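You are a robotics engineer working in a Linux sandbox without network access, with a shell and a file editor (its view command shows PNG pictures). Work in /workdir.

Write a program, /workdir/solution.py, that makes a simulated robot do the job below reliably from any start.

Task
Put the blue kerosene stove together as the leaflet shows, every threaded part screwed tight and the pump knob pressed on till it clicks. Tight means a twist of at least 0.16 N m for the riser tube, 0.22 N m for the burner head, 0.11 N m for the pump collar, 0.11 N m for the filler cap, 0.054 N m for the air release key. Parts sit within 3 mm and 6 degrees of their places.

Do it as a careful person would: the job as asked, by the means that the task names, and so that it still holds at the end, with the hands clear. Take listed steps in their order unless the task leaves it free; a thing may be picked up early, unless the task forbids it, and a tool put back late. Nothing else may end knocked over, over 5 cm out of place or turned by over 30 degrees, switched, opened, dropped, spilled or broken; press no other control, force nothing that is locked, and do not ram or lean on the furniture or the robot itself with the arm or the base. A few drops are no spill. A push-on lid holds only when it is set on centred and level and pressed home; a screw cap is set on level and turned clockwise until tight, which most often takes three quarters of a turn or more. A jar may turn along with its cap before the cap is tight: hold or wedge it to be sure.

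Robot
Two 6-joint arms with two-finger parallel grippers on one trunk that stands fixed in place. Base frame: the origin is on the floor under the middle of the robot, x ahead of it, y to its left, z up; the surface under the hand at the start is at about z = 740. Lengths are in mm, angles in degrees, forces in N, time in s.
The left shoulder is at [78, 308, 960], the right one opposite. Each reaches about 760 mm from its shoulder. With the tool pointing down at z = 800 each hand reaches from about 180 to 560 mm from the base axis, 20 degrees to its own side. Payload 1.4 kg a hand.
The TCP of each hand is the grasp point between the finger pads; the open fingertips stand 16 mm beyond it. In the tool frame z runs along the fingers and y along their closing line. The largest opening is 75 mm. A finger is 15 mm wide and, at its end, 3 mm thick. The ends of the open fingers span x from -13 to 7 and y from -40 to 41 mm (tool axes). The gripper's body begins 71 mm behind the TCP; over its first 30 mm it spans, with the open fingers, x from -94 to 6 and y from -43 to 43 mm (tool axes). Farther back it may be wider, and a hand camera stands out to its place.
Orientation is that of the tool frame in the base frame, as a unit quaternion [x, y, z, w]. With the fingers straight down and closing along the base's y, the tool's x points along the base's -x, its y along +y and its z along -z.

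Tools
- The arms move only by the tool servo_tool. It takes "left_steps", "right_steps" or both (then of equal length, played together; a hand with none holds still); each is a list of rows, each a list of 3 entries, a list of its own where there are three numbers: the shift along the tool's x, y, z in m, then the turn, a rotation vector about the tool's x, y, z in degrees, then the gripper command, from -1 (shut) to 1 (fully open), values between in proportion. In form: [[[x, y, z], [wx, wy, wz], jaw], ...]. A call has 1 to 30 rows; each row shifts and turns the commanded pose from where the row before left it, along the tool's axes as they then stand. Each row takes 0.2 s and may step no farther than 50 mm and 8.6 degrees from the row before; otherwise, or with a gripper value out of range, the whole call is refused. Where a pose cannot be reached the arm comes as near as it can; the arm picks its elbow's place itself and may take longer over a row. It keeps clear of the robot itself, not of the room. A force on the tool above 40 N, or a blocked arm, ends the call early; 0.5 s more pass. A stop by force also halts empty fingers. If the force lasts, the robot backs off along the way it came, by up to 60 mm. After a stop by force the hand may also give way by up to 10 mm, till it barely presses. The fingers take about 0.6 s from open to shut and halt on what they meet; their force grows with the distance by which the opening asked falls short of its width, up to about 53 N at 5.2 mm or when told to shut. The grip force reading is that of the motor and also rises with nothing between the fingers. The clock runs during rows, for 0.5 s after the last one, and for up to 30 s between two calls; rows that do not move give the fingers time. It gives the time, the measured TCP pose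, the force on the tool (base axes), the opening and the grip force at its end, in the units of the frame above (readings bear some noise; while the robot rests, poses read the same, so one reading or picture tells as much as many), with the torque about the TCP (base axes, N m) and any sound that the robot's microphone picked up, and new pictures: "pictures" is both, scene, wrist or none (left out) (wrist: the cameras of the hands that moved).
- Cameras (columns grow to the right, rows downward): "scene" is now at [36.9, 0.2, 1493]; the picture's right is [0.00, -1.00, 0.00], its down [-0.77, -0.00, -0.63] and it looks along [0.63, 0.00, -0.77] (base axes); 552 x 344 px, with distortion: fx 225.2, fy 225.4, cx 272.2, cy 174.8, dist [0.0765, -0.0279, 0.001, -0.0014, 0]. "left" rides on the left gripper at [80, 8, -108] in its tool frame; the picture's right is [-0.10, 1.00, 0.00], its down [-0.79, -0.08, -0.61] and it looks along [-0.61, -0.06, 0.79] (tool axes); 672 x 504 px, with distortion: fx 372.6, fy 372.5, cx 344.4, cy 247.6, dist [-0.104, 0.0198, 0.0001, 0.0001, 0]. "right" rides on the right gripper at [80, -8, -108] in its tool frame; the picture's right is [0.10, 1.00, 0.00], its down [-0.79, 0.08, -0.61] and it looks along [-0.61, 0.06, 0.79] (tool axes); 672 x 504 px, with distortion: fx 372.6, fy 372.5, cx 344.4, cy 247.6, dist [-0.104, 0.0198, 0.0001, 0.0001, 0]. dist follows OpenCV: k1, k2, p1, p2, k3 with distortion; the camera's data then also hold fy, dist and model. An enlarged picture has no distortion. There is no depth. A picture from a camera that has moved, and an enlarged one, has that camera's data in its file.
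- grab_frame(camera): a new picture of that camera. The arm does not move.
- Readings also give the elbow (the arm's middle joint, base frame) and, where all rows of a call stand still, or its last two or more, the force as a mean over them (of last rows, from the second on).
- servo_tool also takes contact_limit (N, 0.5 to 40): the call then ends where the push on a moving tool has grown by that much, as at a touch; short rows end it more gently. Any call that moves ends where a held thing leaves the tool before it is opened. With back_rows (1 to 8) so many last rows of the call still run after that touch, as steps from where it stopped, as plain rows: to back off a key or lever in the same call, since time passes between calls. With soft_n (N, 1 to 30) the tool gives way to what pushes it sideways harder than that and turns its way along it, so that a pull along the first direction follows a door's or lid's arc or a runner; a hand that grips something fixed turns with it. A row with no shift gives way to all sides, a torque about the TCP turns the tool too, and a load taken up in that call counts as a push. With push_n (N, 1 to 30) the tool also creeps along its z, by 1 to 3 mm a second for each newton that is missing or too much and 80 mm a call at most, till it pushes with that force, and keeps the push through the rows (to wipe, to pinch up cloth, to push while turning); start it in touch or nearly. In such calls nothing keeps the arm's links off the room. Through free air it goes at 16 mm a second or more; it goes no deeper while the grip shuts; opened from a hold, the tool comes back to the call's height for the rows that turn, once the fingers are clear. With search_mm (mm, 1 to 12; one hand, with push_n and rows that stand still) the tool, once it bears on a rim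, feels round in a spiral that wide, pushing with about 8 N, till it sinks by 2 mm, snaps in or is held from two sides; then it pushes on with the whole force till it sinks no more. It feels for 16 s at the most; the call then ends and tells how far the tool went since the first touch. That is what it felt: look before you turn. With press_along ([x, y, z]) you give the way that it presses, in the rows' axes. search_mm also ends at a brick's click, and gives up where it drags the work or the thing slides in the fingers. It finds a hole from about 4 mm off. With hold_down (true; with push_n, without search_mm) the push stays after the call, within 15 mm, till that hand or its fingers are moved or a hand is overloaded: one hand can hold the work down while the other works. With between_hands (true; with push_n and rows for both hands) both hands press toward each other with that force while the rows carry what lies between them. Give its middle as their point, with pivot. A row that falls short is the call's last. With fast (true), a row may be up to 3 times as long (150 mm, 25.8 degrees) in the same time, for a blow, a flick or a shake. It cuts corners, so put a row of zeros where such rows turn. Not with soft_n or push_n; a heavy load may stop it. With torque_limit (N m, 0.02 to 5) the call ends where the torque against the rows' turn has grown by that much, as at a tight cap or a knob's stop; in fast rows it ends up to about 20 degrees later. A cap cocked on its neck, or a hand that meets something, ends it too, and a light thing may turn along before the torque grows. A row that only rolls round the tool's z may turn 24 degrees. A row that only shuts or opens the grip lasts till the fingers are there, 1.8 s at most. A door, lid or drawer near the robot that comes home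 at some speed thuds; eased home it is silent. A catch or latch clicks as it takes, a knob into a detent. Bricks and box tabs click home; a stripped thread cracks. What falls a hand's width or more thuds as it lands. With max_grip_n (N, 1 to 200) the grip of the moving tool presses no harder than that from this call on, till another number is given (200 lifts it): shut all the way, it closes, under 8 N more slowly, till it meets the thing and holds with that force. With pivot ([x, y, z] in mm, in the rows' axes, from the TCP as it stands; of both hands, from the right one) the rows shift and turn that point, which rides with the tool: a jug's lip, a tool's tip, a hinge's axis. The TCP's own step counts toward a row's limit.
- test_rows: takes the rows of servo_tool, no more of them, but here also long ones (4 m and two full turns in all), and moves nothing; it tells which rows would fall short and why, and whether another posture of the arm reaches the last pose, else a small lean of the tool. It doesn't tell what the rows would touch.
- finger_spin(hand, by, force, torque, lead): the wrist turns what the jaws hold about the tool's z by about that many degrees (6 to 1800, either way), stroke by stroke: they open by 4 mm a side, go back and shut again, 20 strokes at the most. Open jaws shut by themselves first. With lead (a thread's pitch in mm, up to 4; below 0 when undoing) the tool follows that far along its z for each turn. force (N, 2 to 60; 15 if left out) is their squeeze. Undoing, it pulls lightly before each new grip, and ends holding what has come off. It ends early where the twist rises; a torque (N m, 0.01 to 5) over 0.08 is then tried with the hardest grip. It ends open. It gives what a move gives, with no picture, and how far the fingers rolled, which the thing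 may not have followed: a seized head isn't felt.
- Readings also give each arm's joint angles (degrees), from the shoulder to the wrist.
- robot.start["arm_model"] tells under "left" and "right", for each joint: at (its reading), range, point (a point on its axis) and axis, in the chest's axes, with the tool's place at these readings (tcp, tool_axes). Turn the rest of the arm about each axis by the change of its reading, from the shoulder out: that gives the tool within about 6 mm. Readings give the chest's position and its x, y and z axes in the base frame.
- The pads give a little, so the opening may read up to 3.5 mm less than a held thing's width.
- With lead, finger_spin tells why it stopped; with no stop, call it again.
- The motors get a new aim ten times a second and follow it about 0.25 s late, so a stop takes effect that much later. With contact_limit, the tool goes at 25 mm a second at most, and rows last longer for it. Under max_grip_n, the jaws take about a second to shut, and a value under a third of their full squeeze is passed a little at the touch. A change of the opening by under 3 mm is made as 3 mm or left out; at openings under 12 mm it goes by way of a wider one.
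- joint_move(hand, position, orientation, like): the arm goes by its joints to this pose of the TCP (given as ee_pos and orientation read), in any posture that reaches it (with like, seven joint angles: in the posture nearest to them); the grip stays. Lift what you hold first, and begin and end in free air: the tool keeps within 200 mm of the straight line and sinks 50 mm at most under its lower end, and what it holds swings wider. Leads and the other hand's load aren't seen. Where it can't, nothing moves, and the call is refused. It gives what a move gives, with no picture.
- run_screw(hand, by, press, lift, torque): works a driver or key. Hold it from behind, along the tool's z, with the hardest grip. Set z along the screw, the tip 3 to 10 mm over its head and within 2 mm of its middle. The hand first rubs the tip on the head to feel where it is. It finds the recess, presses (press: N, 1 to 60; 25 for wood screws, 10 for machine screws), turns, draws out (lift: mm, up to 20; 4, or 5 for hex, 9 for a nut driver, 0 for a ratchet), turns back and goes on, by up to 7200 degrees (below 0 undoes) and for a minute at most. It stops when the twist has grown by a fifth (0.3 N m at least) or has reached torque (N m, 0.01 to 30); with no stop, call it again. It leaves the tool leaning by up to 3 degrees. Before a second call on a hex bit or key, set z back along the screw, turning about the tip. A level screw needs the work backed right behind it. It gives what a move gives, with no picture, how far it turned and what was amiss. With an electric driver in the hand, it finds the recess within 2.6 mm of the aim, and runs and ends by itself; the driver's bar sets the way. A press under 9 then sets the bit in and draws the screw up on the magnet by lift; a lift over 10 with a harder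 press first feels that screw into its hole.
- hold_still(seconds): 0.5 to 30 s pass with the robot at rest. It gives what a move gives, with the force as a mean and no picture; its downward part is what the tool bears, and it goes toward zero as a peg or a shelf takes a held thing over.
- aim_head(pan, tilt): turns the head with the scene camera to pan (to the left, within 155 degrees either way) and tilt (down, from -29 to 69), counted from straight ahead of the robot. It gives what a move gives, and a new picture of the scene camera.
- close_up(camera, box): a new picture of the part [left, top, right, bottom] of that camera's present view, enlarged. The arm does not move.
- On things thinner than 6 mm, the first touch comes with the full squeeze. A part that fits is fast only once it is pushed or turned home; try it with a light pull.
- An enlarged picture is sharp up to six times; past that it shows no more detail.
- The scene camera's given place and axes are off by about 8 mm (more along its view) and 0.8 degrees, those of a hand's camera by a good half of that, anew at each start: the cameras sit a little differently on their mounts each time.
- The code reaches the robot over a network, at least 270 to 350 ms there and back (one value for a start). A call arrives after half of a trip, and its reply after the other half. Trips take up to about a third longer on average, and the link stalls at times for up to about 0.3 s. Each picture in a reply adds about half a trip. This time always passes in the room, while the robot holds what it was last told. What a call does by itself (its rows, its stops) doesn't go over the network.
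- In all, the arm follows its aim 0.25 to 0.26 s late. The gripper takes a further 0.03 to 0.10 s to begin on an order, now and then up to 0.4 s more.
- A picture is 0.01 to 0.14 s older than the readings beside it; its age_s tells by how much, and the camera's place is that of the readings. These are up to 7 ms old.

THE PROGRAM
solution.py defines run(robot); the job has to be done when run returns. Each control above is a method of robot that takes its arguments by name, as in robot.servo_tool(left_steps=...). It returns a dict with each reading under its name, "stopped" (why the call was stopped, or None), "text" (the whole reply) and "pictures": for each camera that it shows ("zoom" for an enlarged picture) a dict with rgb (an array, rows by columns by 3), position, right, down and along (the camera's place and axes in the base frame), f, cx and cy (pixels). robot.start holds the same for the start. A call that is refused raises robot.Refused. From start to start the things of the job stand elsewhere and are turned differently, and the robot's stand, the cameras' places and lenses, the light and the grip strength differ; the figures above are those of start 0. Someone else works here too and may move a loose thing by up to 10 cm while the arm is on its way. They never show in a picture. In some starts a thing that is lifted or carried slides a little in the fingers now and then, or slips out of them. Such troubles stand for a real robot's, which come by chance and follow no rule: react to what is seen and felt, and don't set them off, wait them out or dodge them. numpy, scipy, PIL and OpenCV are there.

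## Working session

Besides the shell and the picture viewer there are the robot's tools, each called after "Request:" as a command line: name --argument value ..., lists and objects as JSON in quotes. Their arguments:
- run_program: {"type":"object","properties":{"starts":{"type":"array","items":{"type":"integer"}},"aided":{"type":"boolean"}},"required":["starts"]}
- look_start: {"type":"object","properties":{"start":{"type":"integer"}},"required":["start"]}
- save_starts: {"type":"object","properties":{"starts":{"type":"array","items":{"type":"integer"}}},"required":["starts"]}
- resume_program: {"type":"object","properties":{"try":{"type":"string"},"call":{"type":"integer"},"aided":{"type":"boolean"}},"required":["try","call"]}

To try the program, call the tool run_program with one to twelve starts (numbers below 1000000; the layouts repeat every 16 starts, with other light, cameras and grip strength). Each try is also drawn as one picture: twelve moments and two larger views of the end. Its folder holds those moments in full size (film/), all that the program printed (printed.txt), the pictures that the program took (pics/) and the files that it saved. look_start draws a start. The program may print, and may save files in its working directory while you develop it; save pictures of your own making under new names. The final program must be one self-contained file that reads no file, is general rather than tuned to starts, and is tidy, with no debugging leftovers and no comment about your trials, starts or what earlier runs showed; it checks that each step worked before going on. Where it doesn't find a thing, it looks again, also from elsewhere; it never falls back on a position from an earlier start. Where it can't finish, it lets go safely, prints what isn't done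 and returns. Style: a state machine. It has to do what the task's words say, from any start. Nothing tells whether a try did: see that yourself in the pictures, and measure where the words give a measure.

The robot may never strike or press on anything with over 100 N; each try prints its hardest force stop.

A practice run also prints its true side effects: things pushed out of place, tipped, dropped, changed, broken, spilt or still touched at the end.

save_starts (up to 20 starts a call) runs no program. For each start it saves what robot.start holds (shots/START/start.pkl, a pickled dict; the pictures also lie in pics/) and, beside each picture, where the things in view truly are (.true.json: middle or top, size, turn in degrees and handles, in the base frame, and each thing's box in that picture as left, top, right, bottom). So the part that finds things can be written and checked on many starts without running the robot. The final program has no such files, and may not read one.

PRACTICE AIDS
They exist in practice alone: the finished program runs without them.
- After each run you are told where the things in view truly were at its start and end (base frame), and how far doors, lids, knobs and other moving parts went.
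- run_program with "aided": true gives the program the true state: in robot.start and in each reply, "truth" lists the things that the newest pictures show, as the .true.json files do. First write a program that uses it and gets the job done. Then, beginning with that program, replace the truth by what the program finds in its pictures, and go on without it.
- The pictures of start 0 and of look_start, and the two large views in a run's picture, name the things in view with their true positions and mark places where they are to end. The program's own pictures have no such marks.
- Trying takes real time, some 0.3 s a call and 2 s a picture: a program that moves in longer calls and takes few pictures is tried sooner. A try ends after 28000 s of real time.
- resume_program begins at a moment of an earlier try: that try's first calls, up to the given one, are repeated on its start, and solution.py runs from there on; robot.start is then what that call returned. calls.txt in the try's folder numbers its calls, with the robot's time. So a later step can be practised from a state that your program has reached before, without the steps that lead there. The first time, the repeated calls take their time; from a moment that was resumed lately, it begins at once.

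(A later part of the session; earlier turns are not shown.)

```bash
cd /workdir; ls; wc -l src/*; cat src/a_geom.py src/b_vision.py
```

```text
__pycache__
an1.py
an2.py
an3.py
an4.py
col1.py
devlog.py
dv.py
dv2.py
exp.py
exp2.py
fit2.py
fit_finger.py
fit_part.py
fit_tank.py
lib0.py
mock.py
mont.py
pics
runs
shots
solution.py
src
start0
t1.py
t2.py
ts1.py
v
      0 src/__pycache__
     96 src/a_geom.py
    308 src/b_vision.py
    170 src/c_models.py
    113 src/c_search.py
     55 src/d_chain.py
    135 src/e_arm.py
     51 src/f_belief.py
    186 src/g_bench.py
    178 src/h_hand.py
   1292 total
import math
from functools import cached_property, lru_cache

import cv2
import numpy as np
from scipy.linalg import block_diag
from scipy.spatial.transform import Rotation
from devtap import DEV  # dev


# ---------------------------------------------------------------------------
# Rigid-body helpers (millimetres; degrees unless a name says otherwise)
# ---------------------------------------------------------------------------

UP = np.array([0.0, 0.0, 1.0])
TOOL_DOWN = np.diag([-1.0, 1.0, -1.0])


def vec(*values):
    return np.array(values, float)


def norm(v):
    return float(np.linalg.norm(v))


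def unit(v):
    return v / (np.linalg.norm(v, axis=-1, keepdims=True) + 1e-12)


def wrap(angle, period=360.0):
    return (angle + period / 2) % period - period / 2


def heading(v):
    return math.degrees(math.atan2(v[1], v[0]))


def toward(angle):
    return vec(math.cos(math.radians(angle)), math.sin(math.radians(angle)), 0)


def turn(rotation_vector):
    return cv2.Rodrigues(np.radians(np.asarray(rotation_vector, float)))[0]


def turn_of(matrix):
    return np.degrees(Rotation.from_matrix(matrix).as_rotvec())


def pose(position=(0, 0, 0), rotation=None):
    matrix = np.eye(4)
    matrix[:3, 3] = position
    if rotation is not None:
        matrix[:3, :3] = rotation
    return matrix


def flat_pose(position, yaw=0.0):
    return pose(position, turn([0, 0, yaw]))


def inverse(frame):
    return pose(-frame[:3, :3].T @ frame[:3, 3], frame[:3, :3].T)


def apply(frame, points):
    return np.asarray(points, float) @ frame[:3, :3].T + frame[:3, 3]


def shifted(frame, offset):
    return pose(frame[:3, 3] + offset, frame[:3, :3])


def nudged(frame, twist, centre=None):
    """The frame moved by twist (shift, rotation vector), turning about centre."""
    centre = frame[:3, 3] if centre is None else centre
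    rotation = turn(twist[3:])
    return pose(centre + twist[:3] + rotation @ (frame[:3, 3] - centre), rotation @ frame[:3, :3])


def twist_between(start, end):
    return np.r_[end[:3, 3] - start[:3, 3], turn_of(end[:3, :3] @ start[:3, :3].T)]


def yaw_of(frame):
    return heading(frame[:3, 0])


def lean_of(frame):
    return math.degrees(math.acos(np.clip(frame[2, 2], -1, 1)))


def tool_axes(yaw, pitch=0.0, roll=0.0):
    """Fingers down, looking along yaw, then tipped forward by pitch and rolled."""
    return turn([0, 0, yaw]) @ turn([0, -pitch, 0]) @ TOOL_DOWN @ turn([0, 0, roll])
from a_geom import *


# ---------------------------------------------------------------------------
# Pictures, solid models, and fitting the edges of a model to a picture
# ---------------------------------------------------------------------------

NOTHING, WOOD, BLUE, BRASS, STEEL, MIRROR, BLACK, RED, GREY, HOLE, DARK_WOOD = range(11)
# By material, how its tone (log red/green, log green/blue, log brightness) differs from the table's.
TONES = np.array([(np.nan, np.nan, np.nan), (0, 0, 0), (-0.8, -0.75, -0.1), (0, 0.5, 0), (-0.22, -0.25, 0.3),
                  (np.nan, np.nan, np.nan), (-0.18, -0.22, -0.9), (0.9, -0.15, -0.1), (-0.22, -0.26, -0.6),
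                  (np.nan, np.nan, -1.8), (0.07, -0.09, -0.5)])
TONE_WEIGHTS = vec(1, 1, 0.05)


def tones_of(colours):
    red, green, blue = np.moveaxis(np.log(colours + 4), -1, 0)
    return np.stack([red - green, green - blue, (red + green + blue) / 3], -1)


def ramp(values, low, high):
    return np.clip((values - low) / (high - low), 0, 1)


def sample(image, pixels):
    grid = np.asarray(pixels, np.float32).reshape(len(pixels), -1, 2)
    found = cv2.remap(image, grid, None, cv2.INTER_LINEAR, borderMode=cv2.BORDER_REPLICATE)
    return found.reshape(np.shape(pixels)[:-1] + image.shape[2:])


class View:
    """A picture with its lens; frame is the camera's pose (x right, y down, z along)."""

    def __init__(self, picture):
        self.rgb = picture['rgb']
        self.height, self.width = self.rgb.shape[:2]
        self.focal = vec(picture['f'], picture.get('fy', picture['f']))
        self.centre = vec(picture['cx'] - 0.5, picture['cy'] - 0.5)
        self.lens = np.array(picture.get('dist', np.zeros(5)), float)
        axes = np.c_[picture['right'], picture['down'], picture['along']]
        self.told = pose(picture['position'], Rotation.from_matrix(axes).as_matrix())
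        self.frame = self.told
        self.gripper = []
        self.smooth = cv2.GaussianBlur(self.rgb.astype(np.float32), (0, 0), 0.8)

    @property
    def eye(self):
        return self.frame[:3, 3]

    def project(self, points):
        local = (np.asarray(points, float) - self.eye) @ self.frame[:3, :3]
        depth = np.maximum(local[..., 2], 1.0)
        x, y = local[..., 0] / depth, local[..., 1] / depth
        k1, k2, p1, p2, _ = self.lens
        r2 = np.minimum(x * x + y * y, 2.6)
        gain = 1 + k1 * r2 + k2 * r2 * r2
        bent = np.stack([x * gain + 2 * p1 * x * y + p2 * (r2 + 2 * x * x),
                         y * gain + 2 * p2 * x * y + p1 * (r2 + 2 * y * y)], -1)
        return bent * self.focal + self.centre

    def rays(self, pixels):
        flat = ((np.asarray(pixels, float) - self.centre) / self.focal).reshape(-1, 1, 2)
        if self.lens.any():
            flat = cv2.undistortPoints(flat, np.eye(3), self.lens)
        flat = flat.reshape(-1, 2)
        return unit(np.c_[flat, np.ones(len(flat))]) @ self.frame[:3, :3].T

    def on_level(self, pixels, height):
        rays = self.rays(pixels)
        return self.eye + rays * ((height - self.eye[2]) / np.minimum(rays[:, 2], -1e-3))[:, None]

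    def holds(self, pixels, border=0):
        return ((pixels >= border) & (pixels <= vec(self.width, self.height) - 1 - border)).all(-1)

    @cached_property
    def likeness(self):
        """By material, how much each pixel looks like it."""
        tones = tones_of(self.smooth)
        table = tones[::3, ::3][(abs(tones[::3, ::3, :2] - (0.3, 0.35)) < (0.18, 0.2)).all(-1)]
        tones -= np.median(table, 0) if len(table) > 200 else vec(0.23, 0.28, 4.5)
        redder, yellower, brighter = np.moveaxis(tones, -1, 0)
        brass, blue = ramp(yellower + 0.2 * np.maximum(brighter, 0), 0.15, 0.3), ramp(-redder - yellower, 0.8, 1.05)
        red = ramp(redder, 0.35, 0.6) * (1 - brass)
        plain = ramp(-redder - yellower, 0.1, 0.22) * (1 - blue)
        return {WOOD: ramp(-np.hypot(redder, yellower), -0.13, -0.06), BRASS: brass, BLUE: blue, RED: red,
                BLACK: plain * ramp(-brighter, -0.1, 0.3), STEEL: plain * ramp(brighter, -0.5, -0.1),
                DARK_WOOD: ramp(redder - yellower, 0.03, 0.08) * (1 - red) * ramp(-brighter, -0.3, 0),
                HOLE: ramp(-brighter, 0.1, 0.6)}


def spread(length, step):
    count = max(int(length / step), 1)
    return (np.arange(count) + 0.5) / count


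class Lathe:
    """A turned shape about an upright axis. The profile (r, z) runs from the bottom outward, up and inward."""

    def __init__(self, profile, material, at=(0, 0, 0), rims=None):
        self.profile, self.material, self.at = np.array(profile, float), material, vec(*at)
        self.rims = range(len(profile)) if rims is None else rims
        low, high = self.profile[:, 1].min(), self.profile[:, 1].max()
        self.middle = self.at + UP * (low + high) / 2
        self.reach = math.hypot(self.profile[:, 0].max(), (high - low) / 2)

    def moved(self, frame):
        return Lathe(self.profile, self.material, apply(frame, self.at), self.rims)

    def edges(self, eye, step):
        """Points and directions of the rims and of the outline seen from eye."""
        eye = eye - self.at
        points, tangents = [np.zeros((0, 3))], [np.zeros((0, 3))]
        for r, z in self.profile[list(self.rims)]:
            if r > 0:
                angle = 2 * np.pi * spread(max(2 * np.pi * r, 16 * step), step)
                points.append(np.c_[r * np.cos(angle), r * np.sin(angle), np.full(len(angle), z)])
                tangents.append(np.c_[-np.sin(angle), np.cos(angle), 0 * angle])
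        for (r0, z0), (r1, z1) in zip(self.profile, self.profile[1:]):
            if z1 - z0 < 1.5:
                continue
            cosine = (r0 + (r1 - r0) * (eye[2] - z0) / (z1 - z0)) / max(math.hypot(*eye[:2]), 1e-6)
            for side in (-1, 1) if abs(cosine) < 1 else ():
                outward = toward(heading(eye) + side * math.degrees(math.acos(cosine)))
                start, run = outward * r0 + UP * z0, outward * (r1 - r0) + UP * (z1 - z0)
                along = spread(norm(run), step)
                points.append(start + along[:, None] * run)
                tangents.append(np.tile(unit(run), (len(along), 1)))
        return np.concatenate(points) + self.at, np.concatenate(tangents)

    def depth(self, eye, rays):
        eye = eye - self.at
        square, mixed, start = (rays[:, :2] ** 2).sum(1), rays[:, :2] @ eye[:2], eye[:2] @ eye[:2]
        nearest = np.full(len(rays), np.inf)
        for (r0, z0), (r1, z1) in zip(self.profile, self.profile[1:]):
            if abs(z1 - z0) < 1e-6:
                t = (z0 - eye[2]) / rays[:, 2]
                r2 = start + 2 * mixed * t + square * t * t
                trials = [(t, (r2 >= min(r0, r1) ** 2) & (r2 <= max(r0, r1) ** 2))]
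            else:
                slope = (r1 - r0) / (z1 - z0)
                base, growth = r0 + slope * (eye[2] - z0), slope * rays[:, 2]
                a, b = square - growth ** 2, mixed - base * growth
                root = np.sqrt(b * b - a * (start - base ** 2))
                trials = [(t, abs(eye[2] + t * rays[:, 2] - (z0 + z1) / 2) <= abs(z1 - z0) / 2)
                          for t in ((-b - root) / a, (-b + root) / a)]
            for t, hit in trials:
                nearest = np.where(hit & (t > 0) & (t < nearest), t, nearest)
        return nearest


class Loft:
    """A convex shape with flat faces between two rings of corners, anticlockwise seen from the top."""

    def __init__(self, bottom, top, material, uprights=True):
        self.bottom, self.top = np.array(bottom, float), np.array(top, float)
        self.material, self.uprights = material, uprights
        sides = unit(np.cross(np.roll(self.top, -1, 0) - self.top, self.top - self.bottom))
        axis = unit(np.cross(self.top, np.roll(self.top, -1, 0)).sum(0))
        self.normals = np.vstack([sides, axis, -axis])
        self.offsets = np.r_[(sides * self.top).sum(1), self.top[0] @ axis, -self.bottom[0] @ axis]
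        corners = np.vstack([self.bottom, self.top])
        self.middle = corners.mean(0)
        self.reach = np.linalg.norm(corners - self.middle, axis=1).max()

    def moved(self, frame):
        return Loft(apply(frame, self.bottom), apply(frame, self.top), self.material, self.uprights)

    def edges(self, eye, step):
        lines = [(ring[i - 1], ring[i]) for ring in (self.bottom, self.top) for i in range(len(ring))]
        lines += list(zip(self.bottom, self.top)) if self.uprights else []
        points, tangents = [], []
        for start, end in lines:
            along = spread(norm(end - start), step)
            points.append(start + along[:, None] * (end - start))
            tangents.append(np.tile(unit(end - start), (len(along), 1)))
        return np.concatenate(points), np.concatenate(tangents)

    def depth(self, eye, rays):
        closing = rays @ self.normals.T
        t = (self.offsets - self.normals @ eye) / closing
        enter, leave = np.where(closing < 0, t, 0).max(1), np.where(closing >= 0, t, np.inf).min(1)
        return np.where(enter < leave, enter, np.inf)


def rectangle(x, y, z):
    return [(x[0], y[0], z), (x[1], y[0], z), (x[1], y[1], z), (x[0], y[1], z)]


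def prism(outline, low, high, material, frame=np.eye(4), uprights=True):
    rings = (apply(frame, [(x, y, z) for x, y, *_ in outline]) for z in (low, high))
    return Loft(*rings, material, uprights)


def block(x, y, z, material, frame=np.eye(4)):
    return prism(rectangle(x, y, 0), z[0], z[1], material, frame)


def cast(scene, eye, rays, table):
    """Depth and material of what the rays meet first; scene is a list of (shapes, frame)."""
    with np.errstate(all='ignore'):
        depth = np.where(rays[:, 2] < 0, (table - eye[2]) / rays[:, 2], np.inf)
        material = np.where(np.isfinite(depth), WOOD, NOTHING)
        for shapes, frame in scene:
            local_eye, local_rays = apply(inverse(frame), eye), rays @ frame[:3, :3]
            for shape in shapes:
                gap = shape.middle - local_eye
                near = np.flatnonzero(gap @ gap - (local_rays @ gap) ** 2 <= shape.reach ** 2)
                if len(near):
                    found = shape.depth(local_eye, local_rays[near])
                    closer = found < depth[near]
                    depth[near[closer]], material[near[closer]] = found[closer], shape.material
    return depth, material


class Edges:
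    """The visible edge points of a body in one view, with how strongly the picture shows an edge beside each."""

    def __init__(self, view, shapes, frame, others, table, span, spacing=5.0):
        self.view = view
        eye = apply(inverse(frame), view.eye)
        parts = [s.edges(eye, max(spacing * norm(s.middle - eye) / view.focal[0], 0.3)) for s in shapes]
        local, tangents = (np.concatenate(column) for column in zip(*parts))
        points, tangents = apply(frame, local), tangents @ frame[:3, :3].T
        pixels = view.project(points)
        index = np.flatnonzero(view.holds(pixels, 3) & ((points - view.eye) @ view.frame[:3, 2] > 20))
        scene = [(shapes, frame)] + others
        sight = points[index] - view.eye
        depth, _ = cast(scene, view.eye, unit(sight), table - 0.5)
        self.index = index = index[depth > np.linalg.norm(sight, axis=1) - 0.5]
        self.local, self.pixels = local[index], pixels[index]
        along = unit(view.project(points[index] + 0.2 * tangents[index]) - self.pixels)
        self.normals = np.c_[-along[:, 1], along[:, 0]]
        self.offsets = np.arange(-span, span + 0.01, 0.5 if span <= 8 else 1.0)
        self.strength = np.zeros((len(index), len(self.offsets)))
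        self.outline = np.zeros(len(index), bool)
        if len(index):
            before, after = (cast(scene, view.eye, view.rays(self.pixels + side * self.normals), table)[1]
                             for side in (-1.5, 1.5))
            self.measure(along, before, after)

    def measure(self, along, before, after):
        line = self.pixels[:, None] + self.offsets[:, None] * self.normals[:, None]
        colours = sum(sample(self.view.smooth, line + shift * along[:, None]) for shift in (-1.5, 0, 1.5)) / 3
        step = self.offsets[1] - self.offsets[0]
        light = np.linalg.norm(colours, axis=2).mean(1, keepdims=True) + 25
        change = np.linalg.norm(np.gradient(colours, step, axis=1), axis=2) / light
        expected = np.nan_to_num(TONES[after] - TONES[before])
        contrast = expected ** 2 @ TONE_WEIGHTS
        self.outline = contrast > 0.02
        share = (np.gradient(tones_of(colours), step, axis=1) * (expected * TONE_WEIGHTS)[:, None]).sum(2)
        share = np.maximum(share, 0) / np.maximum(contrast, 0.02)[:, None]
        self.strength = np.where(self.outline[:, None], np.cbrt(change * share ** 2) * 0.7, 0.5 * change)
        self.strength *= self.view.holds(line, 1)

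    def shift(self, frame):
        """How far the points of the body at frame have moved across their edges, in pixels."""
        return ((self.view.project(apply(frame, self.local)) - self.pixels) * self.normals).sum(1)

    def targets(self, shift, blur):
        """Where each edge lies in the picture, looking about blur pixels around shift, and the trust in it."""
        window = np.exp(-0.5 * ((self.offsets - shift[:, None]) / blur) ** 2)
        peak = (self.strength * window).argmax(1)
        near = np.exp(-0.5 * ((self.offsets - self.offsets[peak, None]) / 1.5) ** 2) * self.strength ** 3 + 1e-15
        target = (near * self.offsets).sum(1) / near.sum(1)
        height = self.strength[np.arange(len(peak)), peak]
        return target, height ** 2 / (height ** 2 + 0.04 ** 2) * np.exp(-0.5 * ((target - shift) / blur) ** 2)


class Fit:
    """Result of fitting a body: its frame, how well each freedom is known, and the share of its outline seen."""

    def __init__(self, frame, centre, information, support, count):
        self.frame, self.centre, self.information = frame, centre, information
        self.support, self.count = support, count


def fit_body(views, shapes, frame, doubt, reach, table, others=(), centre=None):
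    """Move a body till its edges lie on those in the views.

    doubt holds the spread of the six freedoms about the first guess, reach is how far off it may be (mm).
    """
    first = frame
    centre = frame[:3, 3] if centre is None else centre
    prior = np.diag(1 / np.maximum(np.array(doubt, float), 1e-3) ** 2) if np.ndim(doubt) == 1 else np.linalg.inv(doubt)
    scales = [view.focal[0] / norm(centre - view.eye) for view in views]
    steps = [nudged(np.eye(4), 0.01 * axis, centre) for axis in np.eye(6)]
    while True:
        last = reach * max(scales) < 5
        blurs = [max(reach * scale * 0.6, 2.0) for scale in scales]
        sets = [Edges(view, shapes, frame, list(others), table, min(2.2 * blur + 1, 70), 5 if last else 7)
                for view, blur in zip(views, blurs)]
        for narrowing in (1.0, 0.85, 0.7, 0.6, 0.6):
            information, pull, seen, count = np.zeros((6, 6)), np.zeros(6), 0.0, 0
            for edges, blur in zip(sets, blurs):
                if not len(edges.pixels):
                    continue
                shift = edges.shift(frame)
                target, trust = edges.targets(shift, blur * narrowing)
                slopes = np.array([edges.shift(step @ frame) - shift for step in steps]).T / 0.01
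                weight = trust * np.where(edges.outline, 1.0, 0.4) / (blur * narrowing) ** 2
                information += slopes.T @ (slopes * weight[:, None])
                pull += slopes.T @ (weight * (target - shift))
                seen, count = seen + trust[edges.outline].sum(), count + edges.outline.sum()
            gone = twist_between(pose(centre), frame @ inverse(first) @ pose(centre))
            frame = nudged(frame, np.linalg.solve(information + prior, pull - prior @ gone), centre)
        if last:
            return Fit(frame, centre, information, seen / max(count, 1), count)
        reach *= 0.4wc: src/__pycache__: Is a directory
```

```bash
cd /workdir; cat src/c_models.py src/c_search.py
```

```text
from b_vision import *


def finger_shapes(width):
    shapes = []
    for side in (1, -1):
        rings = [rectangle(x, sorted(side * (width / 2 + y) for y in across), z)
                 for z, x, across in ((15.5, (-7, 5.6), (0, 2.8)), (-2.7, (-21.6, 3.4), (0.1, 6.6)),
                                      (-45, (-58.8, 6.2), (2.5, 20.3)))]
        shapes += [Loft(rings[1], rings[0], GREY), Loft(rings[2], rings[1], GREY)]
    return shapes


def gripper_shapes(width):
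    bases = [Loft(rectangle((-94, 7), sorted((side * (width / 2 + 2), side * (width / 2 + 28))), -62),
                  rectangle((-59, 7), sorted((side * (width / 2 + 2), side * (width / 2 + 21))), -45), GREY)
             for side in (1, -1)]
    return finger_shapes(width) + bases + [block((-94, 8), (-width / 2 - 30, width / 2 + 30), (-110, -58), GREY)]


def hole(radius, at):
    return Lathe([(radius, 0), (radius, 0.02), (0, 0.02)], HOLE, at, rims=[1])


DRUM = vec(164.3, 0, 0)
NECK = vec(164.3, -30.2, 118.0)
BARREL = vec(164.3, 30.2, 122.0)
SOCKETS = [flat_pose(77.6 * toward(angle) + UP * 43.2, angle) for angle in (60, 180, 300)]


def tank_shapes():
    corner = math.degrees(math.acos((94 - 66.3) / DRUM[0]))
    outline = [94 * toward(a) for a in np.linspace(corner, 360 - corner, 50)]
    outline += [DRUM + 66.3 * toward(a) for a in np.linspace(-corner, corner, 34)]
    pipe = [3.95 * toward(a) for a in np.arange(22.5, 360, 45)]
    shapes = [prism(outline, 7, 9.4, BLUE, uprights=False),
              Lathe([(59.8, 9.4), (59.8, 103.4), (61.7, 103.4), (61.7, 104), (0, 104)], BLUE, DRUM, rims=[3]),
              Lathe([(13.6, 9.4), (13.6, 30.7), (2.8, 30.7), (2.8, 39), (0, 39)], BRASS, rims=[0, 1]),
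              prism(pipe, 12.6, 105, BRASS, pose((0, 0, 20.6), turn([0, 90, 0]))),
              Lathe([(10.25, -14), (10.25, 0), (0, 0)], BRASS, NECK),
              hole(7.5, NECK),
              Lathe([(11.05, -18), (11.05, 0), (0, 0)], BRASS, BARREL),
              hole(7.6, BARREL)]
    for socket in SOCKETS:
        shapes += [block((-8.37, 8.37), (-7.39, 7.39), (-33.8, 0), BLUE, socket),
                   block((-4.84, 4.84), (-3.84, 3.84), (0, 0.02), HOLE, socket)]
    return shapes


def hexagon(across, z):
    return [across / math.sqrt(3) * toward(angle) + UP * z for angle in range(30, 390, 60)]


class Kind:
    """A sort of part. It is pinched at height pinch, across width; period is the turn after which it looks the same.

    Its posts (x, y, z, radius) are upright cylinders that stand for it in checks of clearance.
    """

    def __init__(self, name, shapes, radius, height, pinch, width=None, period=0, posts=None, middle=None):
        self.name, self.shapes, self.radius, self.height = name, shapes, radius, height
        self.pinch, self.width, self.period = pinch, width or 2 * radius, period
        self.posts = np.array(posts or [(0, 0, 0, radius), (0, 0, height, radius)], float)
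        self.material = shapes[0].material
        self.middle = UP * height / 2 if middle is None else vec(*middle)
        self.reach = max(norm(shape.middle - self.middle) + shape.reach for shape in shapes)


RISER = Kind('riser tube', [
    Lathe([(13.3, 0), (13.3, 6.1), (9, 10), (9, 18.8)], BRASS, rims=[0, 1]),
    Loft(hexagon(25.4, 18.8), hexagon(25.4, 37), BRASS), Loft(hexagon(25.4, 37), hexagon(20.8, 39.1), BRASS, False),
    Lathe([(10.1, 39.1), (10.1, 45.3), (3.9, 45.3), (3.9, 56.2), (3, 57), (0, 57)], BRASS, rims=[1, 2, 4])],
    14.7, 57, 26, 25.4, 60, [(0, 0, 0, 14), (0, 0, 45, 14), (0, 0, 57, 4)])
CUP = Kind('priming cup', [
    Lathe([(4.1, 0), (21, 0), (25.1, 6.9), (25.1, 13), (23, 13), (19, 2), (4.1, 2), (4.1, 0)], BRASS,
          rims=[0, 2, 3, 4, 6])], 25.1, 13, 10)
HEAD = Kind('burner head', [
    Lathe([(12, 0), (12, 24), (25.15, 33.6), (25.15, 40.3), (21.4, 40.3), (21.4, 32.7), (5.55, 32.7), (5.55, 45),
           (4.5, 46), (0, 46)], BRASS, rims=[2, 3, 4, 6, 8])], 25.15, 46, 35,
    posts=[(0, 0, 0, 25), (0, 0, 40.3, 25), (0, 0, 46, 6)])
INNER_CAP = Kind('inner burner cap', [
    Lathe([(10.7, 16.3), (9.3, 18), (0, 18)], STEEL, rims=[0]), Lathe([(10.7, 0), (10.7, 16.3)], MIRROR, rims=[0])],
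    10.7, 18, 16)
OUTER_CAP = Kind('outer burner cap', [
    Lathe([(20.7, 0), (20.7, 25.3), (19.4, 28), (0, 28)], BLACK, rims=[0, 1, 2])], 20.7, 28, 18)
LEG = Kind('leg', [
    block((-4.9, 4.9), (-3.8, 3.8), (0, 154.5), BLACK), block((-31.6, -4.9), (-3.8, 3.8), (135, 144), BLACK)],
    6, 154.5, 135, 7.6, 360, [(0, 0, z, 6) for z in range(0, 150, 14)] + [(0, 0, 154.5, 6)]
    + [(x, 0, 144, 5.5) for x in (-10, -19, -28)])
RING = Kind('pot ring', [Lathe([(42.5, 0), (70, 0), (70, 4), (42.5, 4), (42.5, 0)], BLACK)]
            + [block((44, 68), (-3.5, 3.5), (4, 20), BLACK, flat_pose((0, 0, 0), angle)) for angle in range(0, 360, 90)],
            70, 20, 14, 24, 90, [(*56 * toward(a)[:2], 4 if a % 90 else 20, 14) for a in range(0, 360, 10)])
FILLER_CAP = Kind('filler cap', [
    Lathe([(16.5, 0), (16.5, 16.8), (3, 16.8), (3, 23.3), (2, 24), (0, 24)], BRASS, rims=[0, 1, 4])], 16.5, 24, 10,
    posts=[(0, 0, 0, 16.5), (0, 0, 17, 16.5), (0, 0, 24, 3)])
KEY = Kind('air release key', [
    Lathe([(7.4, 0), (7.4, 9.5), (0, 9.5)], BRASS), block((-11.6, 11.6), (-2.1, 2.1), (10.3, 22), BRASS)],
    12, 22, 19, 4.2, 180)
PLUNGER = Kind('pump plunger', [
    Lathe([(2.9, 8), (2.9, 99), (0, 99)], MIRROR, rims=[1]), Lathe([(0, 0), (7.3, 0), (7.3, 8), (0, 8)], BLACK)],
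    7.4, 99, 84, 5.8, posts=[(0, 0, 0, 7.4), (0, 0, 8, 7.4)] + [(0, 0, z, 3) for z in range(19, 100, 10)])
COLLAR = Kind('pump collar', [
    Lathe([(16, 0), (16, 14.5), (15.6, 15), (0, 15)], BRASS, rims=[0, 1]), hole(3.65, (0, 0, 15))], 16, 15, 10)
KNOB = Kind('pump knob', [
    Lathe([(5.1, 0), (12.9, 7.7), (12.9, 20), (11.3, 22), (0, 22)], RED, rims=[0, 1, 2, 3])], 12.9, 22, 14)
RACK = Kind('rack', [
    block((-100, 100), (-29.7, 54.5), (0, 8.1), DARK_WOOD), block((-100, 100), (-15.8, 16), (8.1, 37.3), DARK_WOOD),
    hole(7.75, (75, 0, 37.3))], 110, 37.3, 0, period=360,
    posts=[(x, 0, 37.3, 20) for x in range(-88, 89, 22)] + [(x, y, 8.1, 26) for x in range(-80, 81, 32) for y in (-8, 33)])
RACK_LEGS = [flat_pose((x, 0, 9), -90) for x in (25, -25, -75)]
RACK_PLUNGER = pose((75, 0, 10))
TANK = Kind('tank', tank_shapes(), 165, 122, 0, period=360, middle=(70, 0, 40), posts=[
    (0, 0, 9.4, 94), (82, 0, 9.4, 80), (*DRUM[:2], 9.4, 66.3), (*DRUM[:2], 104, 61.7), (*NECK, 10.3), (*BARREL, 11),
    (0, 0, 30.7, 13.6), (0, 0, 39, 4)] + [(*socket[:3, 3], 10) for socket in SOCKETS]
    + [(x, 0, 24.6, 6) for x in range(20, 105, 10)])


def loaded_rack(legs):
    shapes = RACK.shapes + [shape.moved(frame) for frame in legs for shape in LEG.shapes]
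    return Kind('rack', shapes, 110, 100 if legs else 37, 0, period=360)


class Thing:
    """A part and where it is thought to be: on the table, or at local in what carries it."""

    def __init__(self, kind, local, carrier=None):
        self.kind, self.local, self.carrier = kind, local, carrier

    @property
    def frame(self):
        return self.local if self.carrier is None else self.carrier.frame @ self.local

    @property
    def place(self):
        return self.frame[:3, 3]

    @property
    def posts(self):
        frame = self.frame
        posts = np.c_[apply(frame, self.kind.posts[:, :3]), self.kind.posts[:, 3]]
        posts[:, 2] += posts[:, 3] * math.sin(math.radians(lean_of(frame)))
        return posts

    def set(self, frame, carrier=None):
        self.local, self.carrier = frame if carrier is None else inverse(carrier.frame) @ frame, carrier


@lru_cache(maxsize=None)
def hull_points(width):
    """Points on the outside of the gripper and its camera, about 10 mm apart where they may come near things."""
    points = []
    for z in np.r_[15.5, 8, np.arange(-2.7, -57, -9)]:
        back = np.interp(-z, [-15.5, 2.7, 45, 57], [-7, -21.6, -58.8, -75])
        outer = np.interp(-z, [-15.5, 2.7, 45, 57], [2.8, 6.6, 20.3, 26])
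        for x in np.linspace(back, 5.6, int((5.6 - back) / 10) + 2):
            points += [(x, side * (width / 2 + y), z) for side in (1, -1) for y in (0, outer)]
    across = max(width / 2 + 29, 46)
    points += [(x, y, -60) for x in np.linspace(-94, 7, 8) for y in np.linspace(-across, across, 9)]
    points += [(x, y, z) for x in (-94, -44, 7) for y in (-44, 0, 44) for z in (-85, -110, -140, -175)]
    points += [(x, y, z) for x in (40, 62, 80, 98) for y in (-24, 0, 24) for z in (-90, -125)]
    return np.array(points)


def gap_between(points, posts):
    """The least distance from points (x, y, z, radius) to posts; below zero where they overlap."""
    if not len(posts):
        return 1e3
    side = np.hypot(points[:, None, 0] - posts[:, 0], points[:, None, 1] - posts[:, 1]) - posts[:, 3] - points[:, 3:]
    over = points[:, None, 2] - posts[:, 2]
    return float((np.hypot(np.maximum(side, 0), np.maximum(over, 0)) + np.minimum(np.maximum(side, over), 0)).min())
from c_models import *


# ---------------------------------------------------------------------------
# Searching a picture for parts that stand on the table
# ---------------------------------------------------------------------------

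TABLE = 740.0
GOOD_MATCH = 0.6


def pixel_grid(middle, count, step):
    line = np.arange(-count, count + 1) * step
    return np.stack(np.meshgrid(line + middle[0], line + middle[1]), -1)


class Search:
    """Looks for the shapes of parts among the colours of a view, leaving out what the bodies in hidden cover."""

    def __init__(self, view, hidden):
        self.view = view
        pixels = np.stack(np.meshgrid(np.arange(2, view.width, 4), np.arange(2, view.height, 4)), -1)
        material = cast(hidden, view.eye, view.rays(pixels), TABLE)[1].reshape(pixels.shape[:2])
        clear = cv2.erode((material == WOOD).astype(np.float32), np.ones((3, 3)))
        self.clear = cv2.resize(clear, (view.width, view.height))
        self.clear[[0, -1]] = self.clear[:, [0, -1]] = 0

    def spots(self, kind):
        """Places on the table where a patch of the kind's colour shows, and how wide each patch is."""
        mask = (self.view.likeness[kind.material] * self.clear > 0.5).astype(np.uint8)
        _, _, boxes, middles = cv2.connectedComponentsWithStats(cv2.morphologyEx(mask, cv2.MORPH_CLOSE, np.ones((3, 3))))
        for box, point in zip(boxes[1:], self.view.on_level(middles[1:], TABLE + kind.middle[2]) if mask.any() else ()):
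            scale = norm(point - self.view.eye) / self.view.focal[0]
            if box[4] * scale ** 2 > 0.3 * kind.radius ** 2 and max(box[2:4]) * scale < 6 * kind.reach + 120:
                yield point - UP * kind.middle[2], max(box[2:4]) * scale

    def shows(self, thing):
        """Whether the thing would be in plain sight where it is thought to be."""
        middle, radius = apply(thing.frame, thing.kind.middle), thing.kind.radius
        points = middle + [0.7 * radius * toward(angle) for angle in range(0, 360, 45)]
        steep = unit(self.view.eye - middle)[2] > 0.55 and (middle - self.view.eye) @ self.view.frame[:3, 2] > 40
        return steep and sample(self.clear, self.view.project(points)).mean() > 0.8

    def match(self, kind, frame, span):
        """How well the kind matches at best within span of frame, and where."""
        view, middle = self.view, apply(frame, kind.middle)
        centre, scale = view.project(middle), view.focal[0] / ((middle - view.eye) @ view.frame[:3, 2])
        step = kind.reach * scale / 22
        inner, outer = pixel_grid(centre, 28, step), pixel_grid(centre, 29 + int(span * scale / step), step)
        drawn = cast([(kind.shapes, frame)], view.eye, view.rays(inner), TABLE - 0.5)[1].reshape(inner.shape[:2])
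        body = (drawn > WOOD).astype(np.float32)
        margin = 3 if step > 0.8 else 5
        ring = cv2.dilate(body, np.ones((margin + 4,) * 2)) - cv2.dilate(body, np.ones((margin,) * 2))
        clear = sample(self.clear, outer)

        def total(mask, material=None):
            image = clear if material is None else sample(view.likeness[material], outer) * clear
            return cv2.matchTemplate(image, mask.astype(np.float32), cv2.TM_CCORR)
        shown = {material: total(drawn == material) for material in set(np.unique(drawn)) & set(view.likeness) - {WOOD}}
        weights = {material: (np.maximum(area, 0) + 1) ** -0.5 for material, area in shown.items()}
        filled = sum(total(drawn == material, material) * weights[material] for material in shown)
        filled = filled / (sum(shown[material] * weights[material] for material in shown) + 0.1)
        around = total(ring) + 1
        spilt = (0.6 * total(ring, kind.material) + 0.4 * (around - total(ring, WOOD))) / around
        share = total(body) / (body.sum() + 1)
        quality = (filled - spilt) * (0.85 + 0.15 * share) * (share > 0.45)
        best = np.array(np.unravel_index(quality.argmax(), quality.shape))
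        found = view.on_level(centre + (best[::-1] - (len(quality) - 1) / 2) * step, middle[2])[0]
        return quality.max(), shifted(frame, found - middle)

    def closest(self, kind, place, span, yaw=None):
        """The best match about a place, near that yaw or at any."""
        yaws = np.arange(0, max(kind.period, 1), 15) if yaw is None else [yaw]
        trials = [flat_pose(place, yaw) @ pose(-kind.middle * (1, 1, 0)) for yaw in yaws]
        quality, frame = max((self.match(kind, trial, span) for trial in trials), key=lambda pair: pair[0])
        for spread in (6, 3) if kind.period else (0,):
            trials = [frame @ flat_pose((0, 0, 0), yaw) for yaw in {-spread, 0, spread}]
            quality, frame = max((self.match(kind, trial, 0.2 * kind.reach) for trial in trials), key=lambda pair: pair[0])
        return quality, frame

    def candidates(self, kind, near=None, within=150.0):
        """Matches of the kind, the best first."""
        found = []
        for place, width in self.spots(kind):
            if (near is None or norm((place - near)[:2]) < within + width / 2) and 150 < place[0] < 950:
                found.append(self.closest(kind, place, max(width / 2 - kind.radius, 0) + 0.5 * kind.reach))
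        return sorted(found, key=lambda pair: -pair[0])


def distinct(matches):
    """The best few matches, each at a place of its own."""
    kept = []
    for quality, frame in sorted(matches, key=lambda match: -match[0]):
        if all(norm(frame[:3, 3] - other[:3, 3]) > 18 for _, other in kept):
            kept.append((quality, frame))
    return kept[:3]


def share_out(offers, eye, taken=()):
    """The best choice of at most one match (quality, frame) per kind such that no two claim the same patch."""
    if not offers:
        return 0.0, {}
    (kind, matches), rest = offers[0], offers[1:]
    best = share_out(rest, eye, taken)
    for quality, frame in matches:
        middle = apply(frame, kind.middle)
        apart = [norm(np.cross(middle - other, unit(middle - eye))) > 0.6 * (kind.radius + radius)
                 for other, radius in taken]
        if quality > GOOD_MATCH and all(apart):
            worth, chosen = share_out(rest, eye, (*taken, (middle, kind.radius)))
            if worth + quality - 0.3 > best[0]:
                best = worth + quality - 0.3, {**chosen, kind: frame}
    return best
```

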